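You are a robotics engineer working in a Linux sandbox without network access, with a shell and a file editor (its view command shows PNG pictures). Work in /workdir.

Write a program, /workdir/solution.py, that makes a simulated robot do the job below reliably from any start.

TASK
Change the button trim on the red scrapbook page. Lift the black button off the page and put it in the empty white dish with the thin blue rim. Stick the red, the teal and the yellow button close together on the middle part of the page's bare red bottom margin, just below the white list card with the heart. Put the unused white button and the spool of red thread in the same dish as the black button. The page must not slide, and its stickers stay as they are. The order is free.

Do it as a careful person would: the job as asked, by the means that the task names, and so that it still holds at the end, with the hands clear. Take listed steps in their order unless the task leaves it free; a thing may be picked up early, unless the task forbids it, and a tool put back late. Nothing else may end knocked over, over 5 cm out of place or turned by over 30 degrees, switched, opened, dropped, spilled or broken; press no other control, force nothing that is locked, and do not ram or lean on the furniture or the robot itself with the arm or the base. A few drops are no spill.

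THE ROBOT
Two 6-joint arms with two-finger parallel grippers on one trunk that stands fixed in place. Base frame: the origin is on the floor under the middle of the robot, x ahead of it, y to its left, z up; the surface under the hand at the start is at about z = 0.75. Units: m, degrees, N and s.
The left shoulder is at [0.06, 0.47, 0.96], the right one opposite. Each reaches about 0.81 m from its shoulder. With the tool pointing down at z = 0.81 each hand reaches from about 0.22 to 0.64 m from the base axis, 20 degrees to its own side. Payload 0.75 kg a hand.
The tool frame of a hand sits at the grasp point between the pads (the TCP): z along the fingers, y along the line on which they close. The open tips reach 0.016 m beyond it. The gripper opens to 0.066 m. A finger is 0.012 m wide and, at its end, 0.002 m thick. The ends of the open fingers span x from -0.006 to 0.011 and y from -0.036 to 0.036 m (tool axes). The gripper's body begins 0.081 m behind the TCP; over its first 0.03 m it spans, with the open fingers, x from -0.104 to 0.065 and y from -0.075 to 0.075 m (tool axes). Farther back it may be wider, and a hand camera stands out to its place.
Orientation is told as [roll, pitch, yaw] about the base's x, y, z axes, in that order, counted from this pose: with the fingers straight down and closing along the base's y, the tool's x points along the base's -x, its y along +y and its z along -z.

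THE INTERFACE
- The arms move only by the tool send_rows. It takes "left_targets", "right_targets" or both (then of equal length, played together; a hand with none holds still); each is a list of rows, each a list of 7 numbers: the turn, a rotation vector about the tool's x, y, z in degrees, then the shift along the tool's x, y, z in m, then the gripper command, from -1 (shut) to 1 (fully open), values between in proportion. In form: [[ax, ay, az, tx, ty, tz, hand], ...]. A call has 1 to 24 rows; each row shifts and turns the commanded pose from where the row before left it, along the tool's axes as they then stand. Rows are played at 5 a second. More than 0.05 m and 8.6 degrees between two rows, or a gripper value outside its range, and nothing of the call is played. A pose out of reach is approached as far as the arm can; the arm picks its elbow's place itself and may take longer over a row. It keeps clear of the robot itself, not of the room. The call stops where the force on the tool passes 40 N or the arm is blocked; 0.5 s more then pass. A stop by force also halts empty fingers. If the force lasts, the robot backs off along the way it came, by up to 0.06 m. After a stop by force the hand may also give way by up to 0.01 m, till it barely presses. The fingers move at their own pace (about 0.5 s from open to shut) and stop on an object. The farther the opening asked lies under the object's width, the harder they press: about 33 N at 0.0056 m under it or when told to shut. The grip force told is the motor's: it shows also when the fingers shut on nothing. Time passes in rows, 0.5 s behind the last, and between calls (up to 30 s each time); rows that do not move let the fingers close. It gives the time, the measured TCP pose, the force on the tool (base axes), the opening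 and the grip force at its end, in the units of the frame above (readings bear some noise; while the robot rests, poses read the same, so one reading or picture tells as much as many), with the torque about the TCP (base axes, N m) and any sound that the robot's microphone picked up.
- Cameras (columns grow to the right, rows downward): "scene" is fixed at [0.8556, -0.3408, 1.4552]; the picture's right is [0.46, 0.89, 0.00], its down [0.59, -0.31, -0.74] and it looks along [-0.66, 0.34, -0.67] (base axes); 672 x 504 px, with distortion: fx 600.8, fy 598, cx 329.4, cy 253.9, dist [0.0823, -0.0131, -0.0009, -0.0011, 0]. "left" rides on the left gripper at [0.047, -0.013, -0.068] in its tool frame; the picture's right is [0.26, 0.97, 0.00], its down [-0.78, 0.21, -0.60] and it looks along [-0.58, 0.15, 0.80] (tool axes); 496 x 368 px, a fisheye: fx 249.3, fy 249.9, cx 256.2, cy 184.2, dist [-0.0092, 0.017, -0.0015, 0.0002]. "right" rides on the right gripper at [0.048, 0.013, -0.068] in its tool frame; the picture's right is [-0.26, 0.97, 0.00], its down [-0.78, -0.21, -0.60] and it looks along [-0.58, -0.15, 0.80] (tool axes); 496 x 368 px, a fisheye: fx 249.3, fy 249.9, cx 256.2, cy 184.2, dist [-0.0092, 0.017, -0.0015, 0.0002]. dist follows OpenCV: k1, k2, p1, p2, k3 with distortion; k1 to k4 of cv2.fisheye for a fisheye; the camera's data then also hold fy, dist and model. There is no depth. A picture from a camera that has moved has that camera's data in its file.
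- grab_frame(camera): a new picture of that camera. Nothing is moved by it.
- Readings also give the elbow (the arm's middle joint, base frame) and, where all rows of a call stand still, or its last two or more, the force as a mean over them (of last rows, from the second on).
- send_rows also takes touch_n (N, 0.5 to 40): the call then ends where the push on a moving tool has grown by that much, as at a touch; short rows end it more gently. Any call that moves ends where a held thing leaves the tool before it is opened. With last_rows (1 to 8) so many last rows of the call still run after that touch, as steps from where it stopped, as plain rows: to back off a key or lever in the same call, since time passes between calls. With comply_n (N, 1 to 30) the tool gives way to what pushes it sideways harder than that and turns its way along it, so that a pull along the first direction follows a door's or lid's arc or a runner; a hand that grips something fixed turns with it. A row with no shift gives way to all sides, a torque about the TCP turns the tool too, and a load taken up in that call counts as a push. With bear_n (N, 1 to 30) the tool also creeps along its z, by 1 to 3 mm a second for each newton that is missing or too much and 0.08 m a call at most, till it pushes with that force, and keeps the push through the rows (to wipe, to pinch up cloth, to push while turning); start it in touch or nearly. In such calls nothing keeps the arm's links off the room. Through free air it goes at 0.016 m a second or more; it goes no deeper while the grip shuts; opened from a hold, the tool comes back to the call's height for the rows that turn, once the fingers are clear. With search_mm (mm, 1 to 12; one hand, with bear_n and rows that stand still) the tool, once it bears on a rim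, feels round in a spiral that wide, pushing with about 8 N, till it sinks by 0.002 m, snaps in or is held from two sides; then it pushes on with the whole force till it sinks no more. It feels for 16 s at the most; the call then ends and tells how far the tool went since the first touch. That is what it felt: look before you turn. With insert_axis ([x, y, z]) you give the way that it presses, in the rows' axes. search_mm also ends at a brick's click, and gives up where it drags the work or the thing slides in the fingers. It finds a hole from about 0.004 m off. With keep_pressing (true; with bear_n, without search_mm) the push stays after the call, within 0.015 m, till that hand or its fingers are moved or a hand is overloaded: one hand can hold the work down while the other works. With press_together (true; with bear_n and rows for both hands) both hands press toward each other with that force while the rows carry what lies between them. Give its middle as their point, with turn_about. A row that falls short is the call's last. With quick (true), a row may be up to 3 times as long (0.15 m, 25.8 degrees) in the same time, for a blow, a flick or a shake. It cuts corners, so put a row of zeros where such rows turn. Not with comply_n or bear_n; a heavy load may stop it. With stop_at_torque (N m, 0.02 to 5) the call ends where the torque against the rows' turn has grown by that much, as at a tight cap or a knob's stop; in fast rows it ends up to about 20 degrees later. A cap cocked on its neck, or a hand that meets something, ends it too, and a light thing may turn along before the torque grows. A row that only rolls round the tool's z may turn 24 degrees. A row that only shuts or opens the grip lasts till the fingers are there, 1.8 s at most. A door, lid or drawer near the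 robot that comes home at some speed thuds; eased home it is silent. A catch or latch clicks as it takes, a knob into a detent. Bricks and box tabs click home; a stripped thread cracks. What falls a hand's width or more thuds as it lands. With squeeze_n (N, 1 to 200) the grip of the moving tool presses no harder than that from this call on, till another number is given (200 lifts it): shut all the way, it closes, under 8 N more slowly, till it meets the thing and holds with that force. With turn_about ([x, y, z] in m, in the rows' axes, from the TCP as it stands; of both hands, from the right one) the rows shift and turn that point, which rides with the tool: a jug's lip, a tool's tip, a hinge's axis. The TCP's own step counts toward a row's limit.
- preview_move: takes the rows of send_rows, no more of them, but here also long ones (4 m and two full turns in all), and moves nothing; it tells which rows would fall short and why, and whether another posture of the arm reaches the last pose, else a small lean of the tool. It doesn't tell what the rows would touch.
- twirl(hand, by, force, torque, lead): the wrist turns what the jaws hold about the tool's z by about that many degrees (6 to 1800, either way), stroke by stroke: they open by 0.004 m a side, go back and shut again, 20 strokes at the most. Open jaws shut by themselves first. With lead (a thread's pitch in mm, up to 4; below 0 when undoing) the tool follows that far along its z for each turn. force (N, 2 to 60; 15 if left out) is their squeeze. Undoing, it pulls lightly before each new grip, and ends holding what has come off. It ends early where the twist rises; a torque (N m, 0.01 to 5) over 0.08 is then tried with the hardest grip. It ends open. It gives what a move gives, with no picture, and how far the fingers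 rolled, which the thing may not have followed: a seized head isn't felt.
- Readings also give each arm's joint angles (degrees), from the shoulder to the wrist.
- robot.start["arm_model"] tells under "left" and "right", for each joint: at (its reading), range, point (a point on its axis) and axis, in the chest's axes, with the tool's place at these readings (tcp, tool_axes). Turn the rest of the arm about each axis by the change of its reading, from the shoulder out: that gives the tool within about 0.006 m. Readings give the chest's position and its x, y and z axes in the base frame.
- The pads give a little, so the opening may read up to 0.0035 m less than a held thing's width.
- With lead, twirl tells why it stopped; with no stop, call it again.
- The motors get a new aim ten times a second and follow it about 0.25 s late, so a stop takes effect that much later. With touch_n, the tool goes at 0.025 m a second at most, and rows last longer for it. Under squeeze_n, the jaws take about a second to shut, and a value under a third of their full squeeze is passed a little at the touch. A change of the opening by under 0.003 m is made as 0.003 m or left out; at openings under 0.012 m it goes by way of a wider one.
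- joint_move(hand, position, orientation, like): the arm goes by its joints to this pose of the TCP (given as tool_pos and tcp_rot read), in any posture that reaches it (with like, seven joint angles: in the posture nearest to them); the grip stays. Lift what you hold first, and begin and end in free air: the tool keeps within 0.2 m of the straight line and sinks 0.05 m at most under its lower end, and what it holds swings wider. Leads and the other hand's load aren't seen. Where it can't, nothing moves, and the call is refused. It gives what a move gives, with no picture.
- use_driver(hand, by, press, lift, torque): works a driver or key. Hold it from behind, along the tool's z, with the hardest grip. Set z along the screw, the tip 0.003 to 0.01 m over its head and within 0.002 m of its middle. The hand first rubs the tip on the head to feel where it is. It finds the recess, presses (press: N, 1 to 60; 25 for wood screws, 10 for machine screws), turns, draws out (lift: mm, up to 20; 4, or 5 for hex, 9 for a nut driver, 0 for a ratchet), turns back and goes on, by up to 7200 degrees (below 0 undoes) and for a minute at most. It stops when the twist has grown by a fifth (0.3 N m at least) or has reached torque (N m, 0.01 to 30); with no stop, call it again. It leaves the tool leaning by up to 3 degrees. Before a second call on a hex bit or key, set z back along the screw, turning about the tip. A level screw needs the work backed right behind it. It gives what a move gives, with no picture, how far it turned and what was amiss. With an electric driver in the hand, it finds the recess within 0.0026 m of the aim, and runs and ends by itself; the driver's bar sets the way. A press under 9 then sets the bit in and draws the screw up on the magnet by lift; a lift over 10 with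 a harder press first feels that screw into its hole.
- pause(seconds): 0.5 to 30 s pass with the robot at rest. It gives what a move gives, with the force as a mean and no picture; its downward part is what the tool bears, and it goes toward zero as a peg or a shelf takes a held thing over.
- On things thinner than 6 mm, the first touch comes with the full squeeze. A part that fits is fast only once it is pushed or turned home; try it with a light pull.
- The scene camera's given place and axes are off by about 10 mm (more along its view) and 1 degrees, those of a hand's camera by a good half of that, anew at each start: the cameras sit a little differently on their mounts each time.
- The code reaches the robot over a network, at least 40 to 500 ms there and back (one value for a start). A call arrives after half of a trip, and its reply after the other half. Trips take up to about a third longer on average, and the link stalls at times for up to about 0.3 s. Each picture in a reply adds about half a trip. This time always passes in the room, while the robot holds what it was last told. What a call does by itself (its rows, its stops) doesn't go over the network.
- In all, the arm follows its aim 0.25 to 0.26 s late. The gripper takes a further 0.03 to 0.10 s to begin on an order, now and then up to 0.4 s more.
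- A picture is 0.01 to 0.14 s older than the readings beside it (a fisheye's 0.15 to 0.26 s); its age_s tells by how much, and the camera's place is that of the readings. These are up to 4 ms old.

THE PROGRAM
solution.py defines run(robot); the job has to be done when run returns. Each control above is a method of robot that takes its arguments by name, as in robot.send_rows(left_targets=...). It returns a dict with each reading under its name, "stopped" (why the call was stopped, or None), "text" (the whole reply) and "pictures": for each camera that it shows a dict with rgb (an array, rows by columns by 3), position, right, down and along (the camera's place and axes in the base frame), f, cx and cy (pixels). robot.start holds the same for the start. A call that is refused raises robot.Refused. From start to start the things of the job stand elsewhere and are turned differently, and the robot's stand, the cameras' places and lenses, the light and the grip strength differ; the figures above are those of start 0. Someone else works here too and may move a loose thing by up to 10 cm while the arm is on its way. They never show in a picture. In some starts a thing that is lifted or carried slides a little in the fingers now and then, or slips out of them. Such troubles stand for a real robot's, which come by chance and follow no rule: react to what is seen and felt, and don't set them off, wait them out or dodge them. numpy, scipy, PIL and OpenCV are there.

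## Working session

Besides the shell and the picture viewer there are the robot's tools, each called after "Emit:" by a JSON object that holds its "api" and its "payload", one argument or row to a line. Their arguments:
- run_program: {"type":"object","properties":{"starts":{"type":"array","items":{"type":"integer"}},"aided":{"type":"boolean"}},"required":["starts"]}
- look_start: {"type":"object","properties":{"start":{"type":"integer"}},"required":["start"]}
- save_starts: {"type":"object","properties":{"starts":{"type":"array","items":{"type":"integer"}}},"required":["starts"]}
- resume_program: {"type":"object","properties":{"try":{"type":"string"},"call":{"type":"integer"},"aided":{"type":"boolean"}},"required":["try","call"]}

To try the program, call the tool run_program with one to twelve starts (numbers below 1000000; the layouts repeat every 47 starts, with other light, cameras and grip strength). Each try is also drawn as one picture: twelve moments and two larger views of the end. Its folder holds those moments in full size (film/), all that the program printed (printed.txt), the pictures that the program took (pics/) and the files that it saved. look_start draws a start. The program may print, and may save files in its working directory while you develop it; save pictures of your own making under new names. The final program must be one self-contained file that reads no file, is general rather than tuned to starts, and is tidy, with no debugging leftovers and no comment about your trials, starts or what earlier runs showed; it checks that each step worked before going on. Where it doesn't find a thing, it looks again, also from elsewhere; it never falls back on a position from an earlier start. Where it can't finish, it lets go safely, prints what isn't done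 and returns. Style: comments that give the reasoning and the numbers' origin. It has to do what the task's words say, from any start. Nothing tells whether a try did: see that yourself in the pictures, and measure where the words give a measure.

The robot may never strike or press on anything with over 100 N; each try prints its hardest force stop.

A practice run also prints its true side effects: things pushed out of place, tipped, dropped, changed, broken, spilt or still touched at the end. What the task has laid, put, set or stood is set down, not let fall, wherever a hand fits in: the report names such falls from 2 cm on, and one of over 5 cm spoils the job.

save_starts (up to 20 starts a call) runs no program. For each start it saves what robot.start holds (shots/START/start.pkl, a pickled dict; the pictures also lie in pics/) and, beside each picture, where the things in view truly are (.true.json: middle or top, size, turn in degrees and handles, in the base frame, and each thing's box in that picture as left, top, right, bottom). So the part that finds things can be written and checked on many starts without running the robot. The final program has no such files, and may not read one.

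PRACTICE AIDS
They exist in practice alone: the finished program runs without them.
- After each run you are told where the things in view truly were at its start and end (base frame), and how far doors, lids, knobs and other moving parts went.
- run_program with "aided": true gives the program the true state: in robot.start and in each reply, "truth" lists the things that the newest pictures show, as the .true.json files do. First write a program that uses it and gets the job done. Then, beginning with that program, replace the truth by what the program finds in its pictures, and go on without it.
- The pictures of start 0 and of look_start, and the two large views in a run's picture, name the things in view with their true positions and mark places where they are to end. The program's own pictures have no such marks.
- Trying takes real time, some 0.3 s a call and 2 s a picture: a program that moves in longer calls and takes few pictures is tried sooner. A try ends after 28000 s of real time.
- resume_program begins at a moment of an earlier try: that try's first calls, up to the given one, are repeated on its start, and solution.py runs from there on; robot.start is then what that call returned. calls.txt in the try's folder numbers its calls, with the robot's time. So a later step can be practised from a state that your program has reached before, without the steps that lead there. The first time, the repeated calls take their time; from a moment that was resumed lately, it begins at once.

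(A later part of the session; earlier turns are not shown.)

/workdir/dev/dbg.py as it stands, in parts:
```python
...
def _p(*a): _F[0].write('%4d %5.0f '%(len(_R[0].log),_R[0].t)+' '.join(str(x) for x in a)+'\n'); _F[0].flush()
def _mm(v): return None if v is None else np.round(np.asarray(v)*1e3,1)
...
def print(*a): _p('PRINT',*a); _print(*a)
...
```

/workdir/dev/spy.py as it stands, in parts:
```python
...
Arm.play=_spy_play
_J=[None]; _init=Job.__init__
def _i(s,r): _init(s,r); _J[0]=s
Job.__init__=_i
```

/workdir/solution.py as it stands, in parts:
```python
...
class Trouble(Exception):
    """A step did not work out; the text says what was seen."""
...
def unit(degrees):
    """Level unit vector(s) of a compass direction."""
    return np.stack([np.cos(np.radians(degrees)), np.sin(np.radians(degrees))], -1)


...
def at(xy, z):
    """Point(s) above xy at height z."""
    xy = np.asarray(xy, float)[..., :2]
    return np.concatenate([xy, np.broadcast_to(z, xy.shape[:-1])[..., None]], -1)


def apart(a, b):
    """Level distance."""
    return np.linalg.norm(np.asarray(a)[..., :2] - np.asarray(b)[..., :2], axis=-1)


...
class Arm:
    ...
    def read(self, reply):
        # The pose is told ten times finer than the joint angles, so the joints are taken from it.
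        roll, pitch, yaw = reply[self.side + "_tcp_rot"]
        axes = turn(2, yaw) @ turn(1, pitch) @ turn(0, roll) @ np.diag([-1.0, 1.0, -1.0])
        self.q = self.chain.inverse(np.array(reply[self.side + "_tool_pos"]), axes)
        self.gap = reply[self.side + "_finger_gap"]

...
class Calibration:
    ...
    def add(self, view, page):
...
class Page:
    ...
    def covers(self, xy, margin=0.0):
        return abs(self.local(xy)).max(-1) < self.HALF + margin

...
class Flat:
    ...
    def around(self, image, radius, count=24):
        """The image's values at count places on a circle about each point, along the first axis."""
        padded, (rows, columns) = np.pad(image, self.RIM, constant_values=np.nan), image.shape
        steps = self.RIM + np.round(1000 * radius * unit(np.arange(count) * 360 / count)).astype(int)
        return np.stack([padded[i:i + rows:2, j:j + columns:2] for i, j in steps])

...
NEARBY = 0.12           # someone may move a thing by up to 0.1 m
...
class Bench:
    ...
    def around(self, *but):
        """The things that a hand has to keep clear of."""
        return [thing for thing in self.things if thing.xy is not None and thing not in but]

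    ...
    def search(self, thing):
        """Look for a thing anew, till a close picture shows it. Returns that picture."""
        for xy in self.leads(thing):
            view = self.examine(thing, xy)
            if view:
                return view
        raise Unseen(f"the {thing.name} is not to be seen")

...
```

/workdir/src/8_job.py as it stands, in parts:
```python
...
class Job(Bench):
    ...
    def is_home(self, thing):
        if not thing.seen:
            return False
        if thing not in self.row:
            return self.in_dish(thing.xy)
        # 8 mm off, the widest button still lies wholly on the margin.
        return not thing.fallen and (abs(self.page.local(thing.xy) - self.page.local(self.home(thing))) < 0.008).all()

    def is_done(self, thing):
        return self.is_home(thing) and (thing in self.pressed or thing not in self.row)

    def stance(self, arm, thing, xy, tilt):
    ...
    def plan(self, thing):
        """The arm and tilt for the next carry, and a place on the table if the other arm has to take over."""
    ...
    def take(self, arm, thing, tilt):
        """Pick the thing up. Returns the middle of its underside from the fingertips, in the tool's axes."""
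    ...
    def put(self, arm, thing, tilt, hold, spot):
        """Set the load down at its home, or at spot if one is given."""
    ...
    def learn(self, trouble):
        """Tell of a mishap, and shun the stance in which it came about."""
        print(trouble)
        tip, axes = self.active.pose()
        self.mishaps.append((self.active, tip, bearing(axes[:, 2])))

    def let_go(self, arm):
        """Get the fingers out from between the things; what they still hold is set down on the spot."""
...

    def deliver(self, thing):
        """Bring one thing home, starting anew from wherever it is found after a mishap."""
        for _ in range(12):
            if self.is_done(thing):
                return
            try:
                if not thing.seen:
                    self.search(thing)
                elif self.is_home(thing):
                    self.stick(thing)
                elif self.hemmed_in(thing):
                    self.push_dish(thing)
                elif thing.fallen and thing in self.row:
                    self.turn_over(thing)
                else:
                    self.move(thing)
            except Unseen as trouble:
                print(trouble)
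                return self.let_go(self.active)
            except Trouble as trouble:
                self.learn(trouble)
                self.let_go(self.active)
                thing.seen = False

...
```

```bash
cd /workdir; cp -r src src_bak7; python3 - <<'E'
p='src/8_job.py'; s=open(p).read()
s=s.replace('''    def deliver(self, thing):
        """Bring one thing home''','''    def recover(self, thing):
        """Search for a thing; one that was lost near the dish may be leaning on its rim, where it does not show."""
        try:
            self.search(thing)
        except Unseen:
            near_dish = thing.xy is not None and self.dish.xy is not None and apart(thing.xy, self.dish.xy) < NEARBY
            if self.dish_pushed.any() or not near_dish:
                raise
            self.push_dish(thing)

    def deliver(self, thing):
        """Bring one thing home''')
s=s.replace('''                if not thing.seen:
                    self.search(thing)
                elif self.is_home(thing):''','''                if not thing.seen:
                    self.recover(thing)
                elif self.is_home(thing):''')
open(p,'w').write(s)
E
cat > dev/exp10.py <<'E'

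# ---- experiment: set a thing beside the dish, push the dish toward it, then deliver
_deliver=Job.deliver; _dropped=set()
def _truth(j,label):
    rep=j.robot.grab_frame(camera=j.active.side); T=rep.get('truth',[]); T=T['things'] if isinstance(T,dict) else T
    d=[t for t in T if t['name']=='bead dish']; d=np.array(d[0]['centre']) if d else at(j.dish.xy,0)
    _p('TRUTH',label,'dish',_mm(d),[(t['name'][:6],round(t['size'][0]*1e3),round(float(apart(t['centre'],d))*1e3),round(t['centre'][2]*1e3)) for t in T if t['name'] in('self-adhesive button','thread spool') and apart(t['centre'],d)<0.12])
class _V: name='virtual'; seen=False
def deliver(self,thing):
    if thing not in _dropped and thing in (self.yellow,self.teal,self.white):
        _dropped.add(thing); rng=np.random.default_rng(int(abs(self.dish.xy[0])*1e6)+len(_dropped))
        try:
            if not thing.seen: self.search(thing)
            arm,tilt,spot=self.plan(thing)
            for k in range(200):
                a=rng.uniform(0,360); xy=self.dish.xy+(0.073+thing.radius)*unit(a)
                if self.page.covers(xy,0.02) or any(apart(xy,o.xy)<0.05 for o in self.around(thing,self.dish)): continue
                if self.stance(arm,thing,xy,tilt).cost<8: break
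            else: raise Trouble('no spot')
            hold=self.take(arm,thing,tilt); self.put(arm,thing,tilt,hold,xy); _truth(self,'set %s a %.0f'%(thing.name,a))
            v=_V(); v.xy=self.dish.xy-0.06*unit(a); self.dish_pushed[:]=0
            self.push_dish(v); self.dish_pushed[:]=0; thing.seen=False
        except Trouble as t:
            self.learn(t); self.let_go(self.active); thing.seen=False
    _deliver(self,thing); _p('DELIVERED',thing.name,self.is_done(thing))
Job.deliver=deliver
_push=Job.push_dish
def push_dish(self,thing):
    a=self.dish.xy; b=self.dish_pushed.copy(); _push(self,thing); _p('PUSHED for',thing.name,self.active.side,_mm(self.dish.xy-a),'planned',_mm(self.dish_pushed-b)); _truth(self,'pushed')
Job.push_dish=push_dish
E
cat src/*.py dev/exp10.py dev/dbg.py > solution.py; python3 -c "import ast;ast.parse(open('solution.py').read())"
```

```text
(no output)
```

Emit:
{"api": "run_program", "payload": {
  "starts": [171,5],
  "aided": true
}}

```text
start 171: the program ran to its end; ended at 763 s after 415 calls; force stops 0; side effects: none; picture: runs/039_start171/film.png
truly, at the start (base frame, m): self-adhesive button middle [0.571, 0.125, 0.754], turned -70.0 degrees; bead dish middle [0.391, 0.065, 0.762], turned -120.0 degrees; self-adhesive button middle [0.226, 0.318, 0.753], turned -103.0 degrees; page bottom margin top [0.518, 0.105, 0.75], turned -95.0 degrees; self-adhesive button middle [0.307, 0.296, 0.753], turned 178.0 degrees; self-adhesive button middle [0.39, -0.058, 0.753], turned 177.0 degrees; self-adhesive button middle [0.379, -0.143, 0.753], turned -116.0 degrees; thread spool middle [0.253, -0.166, 0.771], turned -143.0 degrees; short piece of twine middle [0.591, 0.137, 0.753]; film strip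 paper middle [0.543, 0.39, 0.75], its own corners [[0.516, 0.398, 0.75], [0.527, 0.366, 0.75], [0.57, 0.381, 0.75], [0.56, 0.414, 0.75]], 100% lying open; paper camera middle [0.543, 0.412, 0.752], its own corners [[0.525, 0.434, 0.752], [0.514, 0.408, 0.752], [0.561, 0.39, 0.752], [0.572, 0.415, 0.753]], 100% lying open; black paper offcut middle [0.516, 0.436, 0.75], its own corners [[0.475, 0.443, 0.75], [0.508, 0.401, 0.75], [0.554, 0.425, 0.75], [0.526, 0.477, 0.75]], 100% lying open; heart sticker middle [0.603, 0.1, 0.752], turned -90.0 degrees; ticket booth sticker middle [0.633, -0.031, 0.756], turned -90.0 degrees; paper pennant middle [0.546, 0.417, 0.752], its own corners [[0.533, 0.417, 0.752], [0.533, 0.415, 0.752], [0.563, 0.405, 0.753], [0.554, 0.431, 0.752]], 100% lying open; long piece of twine middle [0.628, 0.02, 0.755]
truly, at the end (base frame, m): self-adhesive button middle [0.39, 0.069, 0.76], turned 172.0 degrees; bead dish middle [0.374, 0.052, 0.762], turned -125.0 degrees; self-adhesive button middle [0.521, 0.135, 0.753], turned -73.0 degrees; page bottom margin top [0.518, 0.104, 0.75], turned -95.0 degrees; self-adhesive button middle [0.518, 0.078, 0.753], turned -166.0 degrees; self-adhesive button middle [0.519, 0.106, 0.753], turned -178.0 degrees; self-adhesive button middle [0.387, 0.037, 0.761], turned -87.0 degrees; thread spool middle [0.358, 0.061, 0.779], turned -140.0 degrees; card strip middle [0.53, -0.515, 0.75], turned -93.0 degrees; punch lever middle [0.625, -0.62, 0.808], turned to -14.0 degrees (shut -14.0, open 0.0); punch ram middle [0.62, -0.62, 0.788], slid to 0.0122 (shut -0.001, open 0.014)
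truly, parts that move: punch lever turns from -14 (shut) to 0 (open) degrees: -14 at the start, -14 to -14 on the way, -14 at the end; punch ram slides from -1 (shut) to 14 (open) mm: 12.2 at the start, 12.2 to 12.2 on the way, 12.2 at the end
The job is done.

start 5: the program ran to its end; ended at 801 s after 447 calls; force stops 0; side effects: none; picture: runs/039_start5/film.png
truly, at the start (base frame, m): self-adhesive button middle [0.671, 0.125, 0.754], turned -70.0 degrees; bead dish middle [0.339, 0.046, 0.762], turned -159.0 degrees; self-adhesive button middle [0.316, 0.16, 0.753], turned -19.0 degrees; page bottom margin top [0.618, 0.104, 0.75], turned -95.0 degrees; self-adhesive button middle [0.462, 0.212, 0.753], turned -137.0 degrees; self-adhesive button middle [0.519, -0.038, 0.753], turned 81.0 degrees; self-adhesive button middle [0.452, -0.149, 0.753], turned -144.0 degrees; thread spool middle [0.351, -0.097, 0.771], turned -151.0 degrees; film strip paper middle [0.643, 0.389, 0.75], its own corners [[0.616, 0.398, 0.75], [0.627, 0.366, 0.75], [0.67, 0.381, 0.75], [0.66, 0.413, 0.75]], 100% lying open; black paper offcut middle [0.616, 0.436, 0.75], its own corners [[0.575, 0.442, 0.75], [0.608, 0.401, 0.75], [0.654, 0.425, 0.75], [0.626, 0.477, 0.75]], 100% lying open; paper camera middle [0.643, 0.412, 0.752], its own corners [[0.625, 0.434, 0.752], [0.614, 0.408, 0.752], [0.661, 0.389, 0.752], [0.672, 0.415, 0.753]], 100% lying open; paper word strip middle [0.61, 0.464, 0.751], its own corners [[0.608, 0.478, 0.751], [0.607, 0.45, 0.751], [0.612, 0.449, 0.751], [0.613, 0.478, 0.751]], 100% lying open; paper pennant middle [0.646, 0.417, 0.752], its own corners [[0.633, 0.417, 0.752], [0.633, 0.415, 0.752], [0.664, 0.405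, 0.753], [0.654, 0.431, 0.752]], 100% lying open; paper label middle [0.619, 0.458, 0.752], its own corners [[0.619, 0.472, 0.752], [0.614, 0.445, 0.752], [0.619, 0.443, 0.752], [0.624, 0.471, 0.752]], 100% lying open; short piece of twine middle [0.691, 0.137, 0.753]; seat ticket middle [0.642, 0.461, 0.752], its own corners [[0.63, 0.483, 0.752], [0.636, 0.436, 0.752], [0.652, 0.439, 0.752], [0.651, 0.486, 0.752]], 100% lying open
truly, at the end (base frame, m): self-adhesive button middle [0.366, 0.079, 0.76], turned 175.0 degrees; bead dish middle [0.347, 0.067, 0.762], turned -162.0 degrees; self-adhesive button middle [0.624, 0.135, 0.753], turned 32.0 degrees; page bottom margin top [0.619, 0.103, 0.75], turned -95.0 degrees; self-adhesive button middle [0.618, 0.073, 0.753], turned -111.0 degrees; self-adhesive button middle [0.621, 0.102, 0.753], turned 54.0 degrees; self-adhesive button middle [0.358, 0.051, 0.761], turned -135.0 degrees; thread spool middle [0.335, 0.079, 0.779], turned -143.0 degrees; paper word strip middle [0.61, 0.464, 0.751], its own corners [[0.608, 0.478, 0.751], [0.607, 0.45, 0.751], [0.612, 0.449, 0.751], [0.613, 0.478, 0.751]], 100% lying open; black paper offcut middle [0.616, 0.436, 0.75], its own corners [[0.575, 0.442, 0.75], [0.608, 0.401, 0.75], [0.654, 0.425, 0.75], [0.626, 0.477, 0.75]], 100% lying open; paper label middle [0.619, 0.458, 0.752], its own corners [[0.619, 0.472, 0.752], [0.614, 0.445, 0.752], [0.619, 0.443, 0.752], [0.624, 0.471, 0.752]], 100% lying open; paper camera middle [0.643, 0.412, 0.752], its own corners [[0.625, 0.434, 0.752], [0.614, 0.408, 0.752], [0.661, 0.389, 0.752], [0.672, 0.415, 0.753]], 100% lying open; starry paper card middle [0.638, 0.476, 0.751], its own corners [[0.617, 0.511, 0.751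], [0.613, 0.436, 0.751], [0.66, 0.441, 0.752], [0.662, 0.516, 0.752]], 100% lying open; seat ticket middle [0.642, 0.461, 0.752], its own corners [[0.63, 0.483, 0.752], [0.636, 0.436, 0.752], [0.652, 0.439, 0.752], [0.651, 0.486, 0.752]], 100% lying open; white tape roll middle [0.645, 0.468, 0.757], turned -90.0 degrees; paper clock face middle [0.645, 0.416, 0.751], its own corners [[0.631, 0.429, 0.751], [0.631, 0.401, 0.751], [0.66, 0.402, 0.752], [0.66, 0.431, 0.752]], 100% lying open
The job is done.
```

```bash
cd /workdir; for s in 171 5; do grep -n -E "PRINT|PUSHED|TRUTH|TURNED|DELIVERED|END|STOP" runs/039_start$s/out.txt | cut -c1-220; echo; done
```

```text
35:  61   131 TRUTH set yellow button a 236 dish [391.  65. 762.] [('self-a', 28, 87, 753)]
39:  73   158 PUSHED for virtual left [-15.9  -3.7] planned [-24.9  -2.7]
40:  74   158 TRUTH pushed dish [376.  63. 762.] [('self-a', 28, 77, 753)]
74: 114   223 DELIVERED yellow button True
106: 154   295 DELIVERED red button True
127: 185   342 TRUTH set teal button a 32 dish [374.  70. 762.] [('self-a', 23, 82, 753)]
131: 197   372 PUSHED for virtual left [20.8 -6.7] planned [23.8 -7.7]
132: 198   372 TRUTH pushed dish [395.  61. 762.] [('self-a', 23, 72, 753)]
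165: 235   433 DELIVERED teal button True
191: 279   518 DELIVERED black button True
216: 308   566 TRUTH set white button a 248 dish [395.  61. 762.] [('self-a', 23, 23, 760), ('self-a', 30, 89, 753)]
220: 321   602 PUSHED for virtual left [-20.8  -8.8] planned [-23.8  -7.8]
221: 322   602 TRUTH pushed dish [374.  52. 762.] [('self-a', 23, 23, 760), ('self-a', 30, 75, 753)]
249: 358   663 DELIVERED white button True
281: 412   753 DELIVERED spool True
295: 415   763 PRINT The job is done.
296: 415   763 END cpu 39

38:  75   138 TRUTH set yellow button a 226 dish [339.  46. 762.] [('self-a', 25, 116, 753), ('self-a', 28, 89, 753)]
42:  86   162 PUSHED for virtual left [-21.9  -1.3] planned [-24.9   1.7]
43:  87   162 TRUTH pushed dish [316.  44. 762.] [('self-a', 25, 116, 753), ('self-a', 28, 73, 753)]
97: 161   277 DELIVERED yellow button True
124: 197   334 DELIVERED red button True
148: 224   375 TRUTH set teal button a 82 dish [317.  46. 762.] [('self-a', 23, 85, 753)]
152: 238   408 PUSHED for virtual right [14.1 12.3] planned [21.1 13.3]
153: 239   408 TRUTH pushed dish [330.  57. 762.] [('self-a', 23, 73, 753)]
183: 283   477 DELIVERED teal button True
207: 315   545 DELIVERED black button True
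232: 347   591 TRUTH set white button a 344 dish [330.  57. 762.] [('self-a', 23, 23, 760), ('self-a', 30, 87, 753)]
236: 359   622 PUSHED for virtual left [19.8 10.8] planned [20.8 13.8]
237: 360   622 TRUTH pushed dish [350.  67. 762.] [('self-a', 23, 23, 760), ('self-a', 30, 73, 753)]
269: 406   716 DELIVERED white button True
293: 436   774 DELIVERED spool True
309: 447   801 PRINT The job is done.
310: 447   801 END cpu 41
```

```bash
cd /workdir; python3 - <<'E'
s=open('dev/exp10.py').read()
s=s.replace("(self.yellow,self.teal,self.white)","(self.yellow,self.teal)").replace("(0.073+thing.radius)","(0.070+thing.radius)")
s=s.replace("            self.push_dish(v);","            keep,thing.xy=thing.xy,None\n            try: self.push_dish(v)\n            finally: thing.xy=keep\n            pass;")
s+='''
_init=Job.__init__
def _i(self,robot):
    _init(self,robot); self.order=[self.yellow,self.teal]
Job.__init__=_i
Job.inspect=lambda self:None
'''
open('dev/exp11.py','w').write(s)
E
cat src/*.py dev/exp11.py dev/dbg.py > solution.py; python3 -c "import ast;ast.parse(open('solution.py').read())"
```

```text
(no output)
```

Emit:
{"api": "run_program", "payload": {
  "starts": [171,5,18],
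  "aided": true
}}

```text
start 171: the program ran to its end; ended at 360 s after 184 calls; force stops 0; side effects: none; picture: runs/040_start171/film.png
truly, at the start (base frame, m): self-adhesive button middle [0.571, 0.125, 0.754], turned -70.0 degrees; bead dish middle [0.391, 0.065, 0.762], turned -120.0 degrees; self-adhesive button middle [0.226, 0.318, 0.753], turned -103.0 degrees; page bottom margin top [0.518, 0.105, 0.75], turned -95.0 degrees; self-adhesive button middle [0.307, 0.296, 0.753], turned 178.0 degrees; self-adhesive button middle [0.39, -0.058, 0.753], turned 177.0 degrees; self-adhesive button middle [0.379, -0.143, 0.753], turned -116.0 degrees; thread spool middle [0.253, -0.166, 0.771], turned -143.0 degrees; short piece of twine middle [0.591, 0.137, 0.753]; film strip paper middle [0.543, 0.39, 0.75], its own corners [[0.516, 0.398, 0.75], [0.527, 0.366, 0.75], [0.57, 0.381, 0.75], [0.56, 0.414, 0.75]], 100% lying open; paper camera middle [0.543, 0.412, 0.752], its own corners [[0.525, 0.434, 0.752], [0.514, 0.408, 0.752], [0.561, 0.39, 0.752], [0.572, 0.415, 0.753]], 100% lying open; black paper offcut middle [0.516, 0.436, 0.75], its own corners [[0.475, 0.443, 0.75], [0.508, 0.401, 0.75], [0.554, 0.425, 0.75], [0.526, 0.477, 0.75]], 100% lying open; heart sticker middle [0.603, 0.1, 0.752], turned -90.0 degrees; ticket booth sticker middle [0.633, -0.031, 0.756], turned -90.0 degrees; paper pennant middle [0.546, 0.417, 0.752], its own corners [[0.533, 0.417, 0.752], [0.533, 0.415, 0.752], [0.563, 0.405, 0.753], [0.554, 0.431, 0.752]], 100% lying open; long piece of twine middle [0.628, 0.02, 0.755]
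truly, at the end (base frame, m): self-adhesive button middle [0.571, 0.125, 0.754], turned -70.0 degrees; bead dish middle [0.387, 0.066, 0.762], turned -120.0 degrees; self-adhesive button middle [0.226, 0.318, 0.753], turned -103.0 degrees; page bottom margin top [0.518, 0.104, 0.75], turned -95.0 degrees; self-adhesive button middle [0.516, 0.076, 0.753], turned -171.0 degrees; self-adhesive button middle [0.519, 0.105, 0.753], turned -167.0 degrees; self-adhesive button middle [0.379, -0.143, 0.753], turned -116.0 degrees; thread spool middle [0.253, -0.166, 0.771], turned -143.0 degrees; card strip middle [0.53, -0.515, 0.75], turned -93.0 degrees; punch lever middle [0.625, -0.62, 0.808], turned to -14.0 degrees (shut -14.0, open 0.0); punch ram middle [0.62, -0.62, 0.788], slid to 0.0122 (shut -0.001, open 0.014)
truly, parts that move: punch lever turns from -14 (shut) to 0 (open) degrees: -14 at the start, -14 to -14 on the way, -14 at the end; punch ram slides from -1 (shut) to 14 (open) mm: 12.2 at the start, 12.2 to 12.2 on the way, 12.2 at the end
the yellow button has been moved
The job is done.

start 5: the program ran to its end; ended at 446 s after 239 calls; force stops 0; side effects: none; picture: runs/040_start5/film.png
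truly, at the start (base frame, m): self-adhesive button middle [0.671, 0.125, 0.754], turned -70.0 degrees; bead dish middle [0.339, 0.046, 0.762], turned -159.0 degrees; self-adhesive button middle [0.316, 0.16, 0.753], turned -19.0 degrees; page bottom margin top [0.618, 0.104, 0.75], turned -95.0 degrees; self-adhesive button middle [0.462, 0.212, 0.753], turned -137.0 degrees; self-adhesive button middle [0.519, -0.038, 0.753], turned 81.0 degrees; self-adhesive button middle [0.452, -0.149, 0.753], turned -144.0 degrees; thread spool middle [0.351, -0.097, 0.771], turned -151.0 degrees; film strip paper middle [0.643, 0.389, 0.75], its own corners [[0.616, 0.398, 0.75], [0.627, 0.366, 0.75], [0.67, 0.381, 0.75], [0.66, 0.413, 0.75]], 100% lying open; black paper offcut middle [0.616, 0.436, 0.75], its own corners [[0.575, 0.442, 0.75], [0.608, 0.401, 0.75], [0.654, 0.425, 0.75], [0.626, 0.477, 0.75]], 100% lying open; paper camera middle [0.643, 0.412, 0.752], its own corners [[0.625, 0.434, 0.752], [0.614, 0.408, 0.752], [0.661, 0.389, 0.752], [0.672, 0.415, 0.753]], 100% lying open; paper word strip middle [0.61, 0.464, 0.751], its own corners [[0.608, 0.478, 0.751], [0.607, 0.45, 0.751], [0.612, 0.449, 0.751], [0.613, 0.478, 0.751]], 100% lying open; paper pennant middle [0.646, 0.417, 0.752], its own corners [[0.633, 0.417, 0.752], [0.633, 0.415, 0.752], [0.664, 0.405, 0.753], [0.654, 0.431, 0.752]], 100% lying open; paper label middle [0.619, 0.458, 0.752], its own corners [[0.619, 0.472, 0.752], [0.614, 0.445, 0.752], [0.619, 0.443, 0.752], [0.624, 0.471, 0.752]], 100% lying open; short piece of twine middle [0.691, 0.137, 0.753]; seat ticket middle [0.642, 0.461, 0.752], its own corners [[0.63, 0.483, 0.752], [0.636, 0.436, 0.752], [0.652, 0.439, 0.752], [0.651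, 0.486, 0.752]], 100% lying open
truly, at the end (base frame, m): self-adhesive button middle [0.671, 0.125, 0.754], turned -70.0 degrees; bead dish middle [0.354, 0.05, 0.762], turned -152.0 degrees; self-adhesive button middle [0.316, 0.16, 0.753], turned -19.0 degrees; page bottom margin top [0.618, 0.104, 0.75], turned -95.0 degrees; self-adhesive button middle [0.617, 0.076, 0.753], turned -30.0 degrees; self-adhesive button middle [0.62, 0.106, 0.753], turned 103.0 degrees; self-adhesive button middle [0.452, -0.149, 0.753], turned -144.0 degrees; thread spool middle [0.351, -0.097, 0.771], turned -151.0 degrees; paper word strip middle [0.61, 0.464, 0.751], its own corners [[0.608, 0.478, 0.751], [0.607, 0.45, 0.751], [0.612, 0.449, 0.751], [0.613, 0.478, 0.751]], 100% lying open; black paper offcut middle [0.616, 0.436, 0.75], its own corners [[0.575, 0.442, 0.75], [0.608, 0.401, 0.75], [0.654, 0.425, 0.75], [0.626, 0.477, 0.75]], 100% lying open; paper label middle [0.619, 0.458, 0.752], its own corners [[0.619, 0.472, 0.752], [0.614, 0.445, 0.752], [0.619, 0.443, 0.752], [0.624, 0.471, 0.752]], 100% lying open; paper camera middle [0.643, 0.412, 0.752], its own corners [[0.625, 0.434, 0.752], [0.614, 0.408, 0.752], [0.661, 0.389, 0.752], [0.672, 0.415, 0.753]], 100% lying open; starry paper card middle [0.638, 0.476, 0.751], its own corners [[0.617, 0.511, 0.751], [0.613, 0.436, 0.751], [0.66, 0.441, 0.752], [0.662, 0.516, 0.752]], 100% lying open; white tape roll middle [0.645, 0.468, 0.757], turned -90.0 degrees; seat ticket middle [0.642, 0.461, 0.752], its own corners [[0.63, 0.483, 0.752], [0.636, 0.436, 0.752], [0.652, 0.439, 0.752], [0.651, 0.486, 0.752]], 100% lying open; film strip paper middle [0.643, 0.389, 0.75], its own corners [[0.616, 0.398, 0.75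], [0.627, 0.366, 0.75], [0.67, 0.381, 0.75], [0.66, 0.413, 0.75]], 100% lying open
The job is done.

start 18: the program ran to its end; ended at 445 s after 234 calls; force stops 0; side effects: none; picture: runs/040_start18/film.png
truly, at the start (base frame, m): self-adhesive button middle [0.571, 0.075, 0.754], turned -70.0 degrees; bead dish middle [0.352, 0.033, 0.762], turned 99.0 degrees; self-adhesive button middle [0.246, 0.098, 0.753], turned -5.0 degrees; page bottom margin top [0.518, 0.055, 0.75], turned -95.0 degrees; self-adhesive button middle [0.419, 0.259, 0.753], turned -82.0 degrees; self-adhesive button middle [0.373, -0.069, 0.753], turned 148.0 degrees; self-adhesive button middle [0.36, -0.195, 0.753], turned 7.0 degrees; thread spool middle [0.247, -0.034, 0.771], turned 64.0 degrees; ticket booth sticker middle [0.633, -0.081, 0.756], turned -90.0 degrees; long piece of twine middle [0.628, -0.03, 0.755]; scrapbook page middle [0.646, 0.03, 0.752], turned -95.0 degrees; heart sticker middle [0.603, 0.05, 0.752], turned -90.0 degrees; short piece of twine middle [0.591, 0.087, 0.753]; film strip paper middle [0.543, 0.34, 0.75], its own corners [[0.516, 0.348, 0.75], [0.527, 0.316, 0.75], [0.57, 0.331, 0.75], [0.56, 0.364, 0.75]], 100% lying open; paper camera middle [0.543, 0.362, 0.752], its own corners [[0.525, 0.384, 0.752], [0.514, 0.358, 0.752], [0.561, 0.34, 0.752], [0.572, 0.365, 0.753]], 100% lying open; black paper offcut middle [0.516, 0.386, 0.75], its own corners [[0.475, 0.393, 0.75], [0.508, 0.351, 0.75], [0.554, 0.375, 0.75], [0.526, 0.427, 0.75]], 100% lying open
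truly, at the end (base frame, m): self-adhesive button middle [0.571, 0.075, 0.754], turned -70.0 degrees; bead dish middle [0.359, 0.024, 0.762], turned 101.0 degrees; self-adhesive button middle [0.246, 0.098, 0.753], turned -5.0 degrees; page bottom margin top [0.518, 0.054, 0.75], turned -95.0 degrees; self-adhesive button middle [0.516, 0.025, 0.753], turned -147.0 degrees; self-adhesive button middle [0.517, 0.056, 0.753], turned 176.0 degrees; self-adhesive button middle [0.36, -0.195, 0.753], turned 7.0 degrees; thread spool middle [0.247, -0.034, 0.771], turned 64.0 degrees; paper word strip middle [0.51, 0.414, 0.751], its own corners [[0.508, 0.428, 0.751], [0.507, 0.4, 0.751], [0.512, 0.399, 0.751], [0.513, 0.428, 0.751]], 100% lying open; paper label middle [0.519, 0.408, 0.752], its own corners [[0.519, 0.422, 0.752], [0.514, 0.395, 0.752], [0.519, 0.393, 0.752], [0.524, 0.421, 0.752]], 100% lying open; black paper offcut middle [0.516, 0.386, 0.75], its own corners [[0.475, 0.393, 0.75], [0.508, 0.351, 0.75], [0.554, 0.375, 0.75], [0.526, 0.427, 0.75]], 100% lying open; small paper flag middle [0.524, 0.393, 0.752], its own corners [[0.52, 0.391, 0.752], [0.52, 0.389, 0.752], [0.528, 0.386, 0.752], [0.527, 0.407, 0.752]], 100% lying open; starry paper card middle [0.538, 0.426, 0.751], its own corners [[0.517, 0.461, 0.751], [0.512, 0.386, 0.751], [0.56, 0.391, 0.752], [0.562, 0.466, 0.752]], 100% lying open; white tape roll middle [0.544, 0.418, 0.757], turned -90.0 degrees; seat ticket middle [0.542, 0.411, 0.752], its own corners [[0.53, 0.433, 0.752], [0.535, 0.386, 0.752], [0.552, 0.389, 0.752], [0.551, 0.436, 0.752]], 100% lying open; paper ticket middle [0.545, 0.419, 0.752], its own corners [[0.526, 0.427, 0.752], [0.545, 0.397, 0.752], [0.564, 0.41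, 0.753], [0.544, 0.44, 0.752]], 100% lying open
The job is done.
```

```bash
cd /workdir; for s in 171 5 18; do grep -n -E "PRINT|PUSHED|TRUTH|TURNED|DELIVERED|END|STOP" runs/040_start$s/out.txt | cut -c1-220; echo; done
```

```text
16:  30    89 PRINT the yellow button has been moved
50:  73   157 DELIVERED yellow button True
71:  99   199 TRUTH set teal button a 34 dish [391.  65. 762.] [('self-a', 23, 82, 753)]
75: 113   240 PUSHED for virtual left [15.6 17.1] planned [20.6 14.1]
76: 114   240 TRUTH pushed dish [407.  80. 762.] [('self-a', 23, 60, 753), ('self-a', 28, 115, 753)]
82: 128   267 PUSHED for teal button left [-19.7 -15. ] planned [-20.7 -14. ]
83: 129   267 TRUTH pushed dish [387.  66. 762.] [('self-a', 23, 84, 753)]
120: 181   350 DELIVERED teal button True
121: 184   359 PRINT The job is done.
122: 184   359 END cpu 31

34:  56   114 TRUTH set yellow button a 226 dish [339.  46. 762.] [('self-a', 25, 116, 753), ('self-a', 28, 85, 753)]
38:  66   136 PUSHED for virtual left [-16.3 -17. ] planned [-17.3 -18. ]
39:  67   136 TRUTH pushed dish [322.  30. 762.] [('self-a', 28, 62, 753)]
45:  81   171 PUSHED for yellow button right [14.6 16.8] planned [17.6 17.8]
46:  82   171 TRUTH pushed dish [335.  45. 762.] [('self-a', 25, 117, 753), ('self-a', 28, 81, 753)]
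80: 139   256 DELIVERED yellow button True
104: 170   310 TRUTH set teal button a 283 dish [338.  60. 762.] [('self-a', 25, 102, 753), ('self-a', 23, 94, 753)]
108: 183   343 PUSHED for virtual left [ 18.5 -19.4] planned [  5.5 -24.4]
109: 184   343 TRUTH pushed dish [354.  28. 762.] [('self-a', 23, 61, 753)]
115: 197   375 PUSHED for teal button right [ 0.6 24. ] planned [-0.4 25. ]
116: 198   375 TRUTH pushed dish [354.  50. 762.] [('self-a', 25, 116, 753), ('self-a', 23, 83, 753)]
146: 236   437 DELIVERED teal button True
147: 239   446 PRINT The job is done.
148: 239   446 END cpu 33

34:  54   116 TRUTH set yellow button a 28 dish [352.  33. 762.] [('self-a', 28, 84, 753)]
38:  67   149 PUSHED for virtual right [22.   2.4] planned [25.   1.4]
39:  68   149 TRUTH pushed dish [372.  36. 762.] [('self-a', 28, 65, 753)]
73: 108   218 DELIVERED yellow button True
97: 144   268 TRUTH set teal button a 325 dish [362.  38. 762.] [('self-a', 23, 88, 753)]
101: 156   299 PUSHED for virtual left [ 17.5 -15.3] planned [ 20.5 -14.3]
102: 157   299 TRUTH pushed dish [380.  23. 762.] [('self-a', 23, 65, 753)]
108: 171   326 PUSHED for teal button left [-21.9   1.1] planned [-24.9   2.1]
109: 172   326 TRUTH pushed dish [359.  24. 762.] [('self-a', 23, 84, 753)]
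147: 231   435 DELIVERED teal button True
148: 234   444 PRINT The job is done.
149: 234   444 END cpu 32
```

```bash
cd /workdir; cat src/*.py dev/dbg.py > solution.py; python3 -c "
import ast;ast.parse(open('solution.py').read());print([s%47 for s in (171,145,203,141,118,1000,2024,777)])"; cat src/4_page.py
```

```text
[30, 4, 15, 0, 24, 13, 3, 25]
# ---------------------------------------------------------------- the page

def ramp(value, low, high):
    """0 at low, 1 at high, linear between."""
    return np.clip((value - low) / (high - low), 0, 1)


def tints(rgb):
    """Red and blue against green as log ratios, which shade and exposure leave nearly alone."""
    logs = np.log(rgb + 8)
    return logs[..., 0] - logs[..., 1], logs[..., 2] - logs[..., 1]


def redness(rgb):
    red, blue = tints(rgb)
    return ramp(red, 0.25, 0.5) * ramp(blue, -0.45, -0.25)


def blueness(rgb):
    red, blue = tints(rgb)
    return ramp(blue - red, 0.4, 0.7) * ramp(blue, 0.1, 0.25)


class Page:
    """The 12 inch page. Its own frame: u to the right and v upward as one reads it, from its middle."""

    HALF = 0.1525
    # What covers the red paper, as (left, right, bottom, top), measured on a flattened picture of the page:
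    # left photo with its stickers, the strip beside it, typewriter, list card, right panel, dotted tab.
    COVERED = np.array([[-152.5, -33, -82, 98], [-152.5, -102, -123, 0], [-102, -49, -107, 0],
                        [-58, 17.5, -99, 4], [24, 152.5, -113, 94], [47.5, 86, -139, 117]]) / 1000
    SKIES = np.array([[-125, -33, -35, 57], [40, 110, -60, 87]]) / 1000     # the blue of the photos

    def __init__(self, views):
        """Search the whole table, at any turn, for the pattern of red paper and blue photos."""
        grid, patch = Grid((0.6, 0.0), np.array([0.5, 0.7]), 0.005), Grid((0, 0), 0.26, 0.005)
        pictures = [grid.picture(view, PAPER) for view in views]
        pictures = [(rgb, valid & (rgb.max(-1) > 60)) for rgb, valid in pictures]      # the arms are black
        count = sum(valid for _, valid in pictures)
        red, blue = (np.float32(sum(colour(rgb) * valid for rgb, valid in pictures) / np.maximum(count, 1))
                     for colour in (redness, blueness))

        def overlap(image, pattern):
            return cv2.filter2D(np.float32(image), -1, np.float32(pattern), borderType=cv2.BORDER_CONSTANT)

        best = (0, None, None)
        for yaw in range(0, 360, 4):
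            uv = patch.xy @ turn(2, yaw)[:2, :2]
            near = abs(uv).max(-1) < self.HALF + 0.03
            bare, sky = self.bare(uv, 0.005), self.inside(uv, self.SKIES, 0.005)
            # Colour where it belongs counts for the pose; colour elsewhere, or missing, counts against it.
            score = overlap(red, 2.6 * bare - near) + overlap(blue, 2.6 * sky - near)
            score -= 0.6 * overlap(count > 0, bare + sky)
            if score.max() > best[0]:
                best = score.max(), grid.xy.reshape(-1, 2)[score.argmax()], yaw
        score, self.middle, self.yaw = best
        if score * grid.step ** 2 < 0.004:     # the pattern has 0.045 square metres: a tenth of it will do
            raise Trouble("the red page is not to be seen")

    @staticmethod
    def inside(uv, boxes, blur):
        """1 within any of the boxes, 0 outside, with edges that are blur wide."""
        u, v = uv[..., :1], uv[..., 1:]
        depth = np.minimum(np.minimum(u - boxes[:, 0], boxes[:, 1] - u), np.minimum(v - boxes[:, 2], boxes[:, 3] - v))
        return ramp(depth.max(-1), -blur / 2, blur / 2)

    def bare(self, uv, blur):
        return ramp(self.HALF - abs(uv).max(-1), -blur / 2, blur / 2) * (1 - self.inside(uv, self.COVERED, blur))

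    def local(self, xy):
        return (np.asarray(xy)[..., :2] - self.middle) @ turn(2, self.yaw)[:2, :2]

    def world(self, uv):
        return self.middle + turn(2, self.yaw)[:2, :2] @ uv

    def covers(self, xy, margin=0.0):
        return abs(self.local(xy)).max(-1) < self.HALF + margin

    def blank(self, xy):
        """Off the page or on its bare bottom margin: elsewhere the print is full of white things with dark spots."""
        uv = self.local(xy)
        return ~self.covers(xy) | ((self.bare(uv, 0.002) > 0.5) & (uv[..., 1] < -0.1))

    def refine(self, views):
        """Fit the outline of the bare red paper near the bottom margin; returns the share that agrees."""
        grid = Grid(self.world((0, -0.12)), 0.2, 0.0015)
        near_margin = self.covers(grid.xy, 0.02) & (self.local(grid.xy)[..., 1] < -0.09)
        xy, red = [], []
        for view in views:
            rgb, valid = grid.picture(view, PAPER)
            # Closing fills in the white script, whose strokes are up to 3 mm wide.
            found = cv2.morphologyEx(np.float32(redness(rgb) * valid), cv2.MORPH_CLOSE, np.ones((3, 3)))
            valid = ndimage.binary_erosion(valid, iterations=2) & near_margin
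            xy.append(grid.xy[valid])
            red.append(found[valid])
        xy, red = np.vstack(xy), np.concatenate(red)
        if red.sum() * grid.step ** 2 < 0.001:
            return 0.0
        for blur in (0.02, 0.004):
            uv = self.local(xy)

            def misfit(change, uv=uv, blur=blur):
                return self.bare((uv - change[:2] / 1000) @ turn(2, change[2])[:2, :2], blur) - red

            change = least_squares(lambda c: np.r_[misfit(c), 0.1 * c], np.zeros(3), diff_step=0.01, max_nfev=15).x
            self.middle, self.yaw = self.world(change[:2] / 1000), self.yaw + change[2]
        wanted = self.bare(self.local(xy), 0.004)
        return np.minimum(wanted, red).sum() / np.maximum(wanted, red).sum()
```

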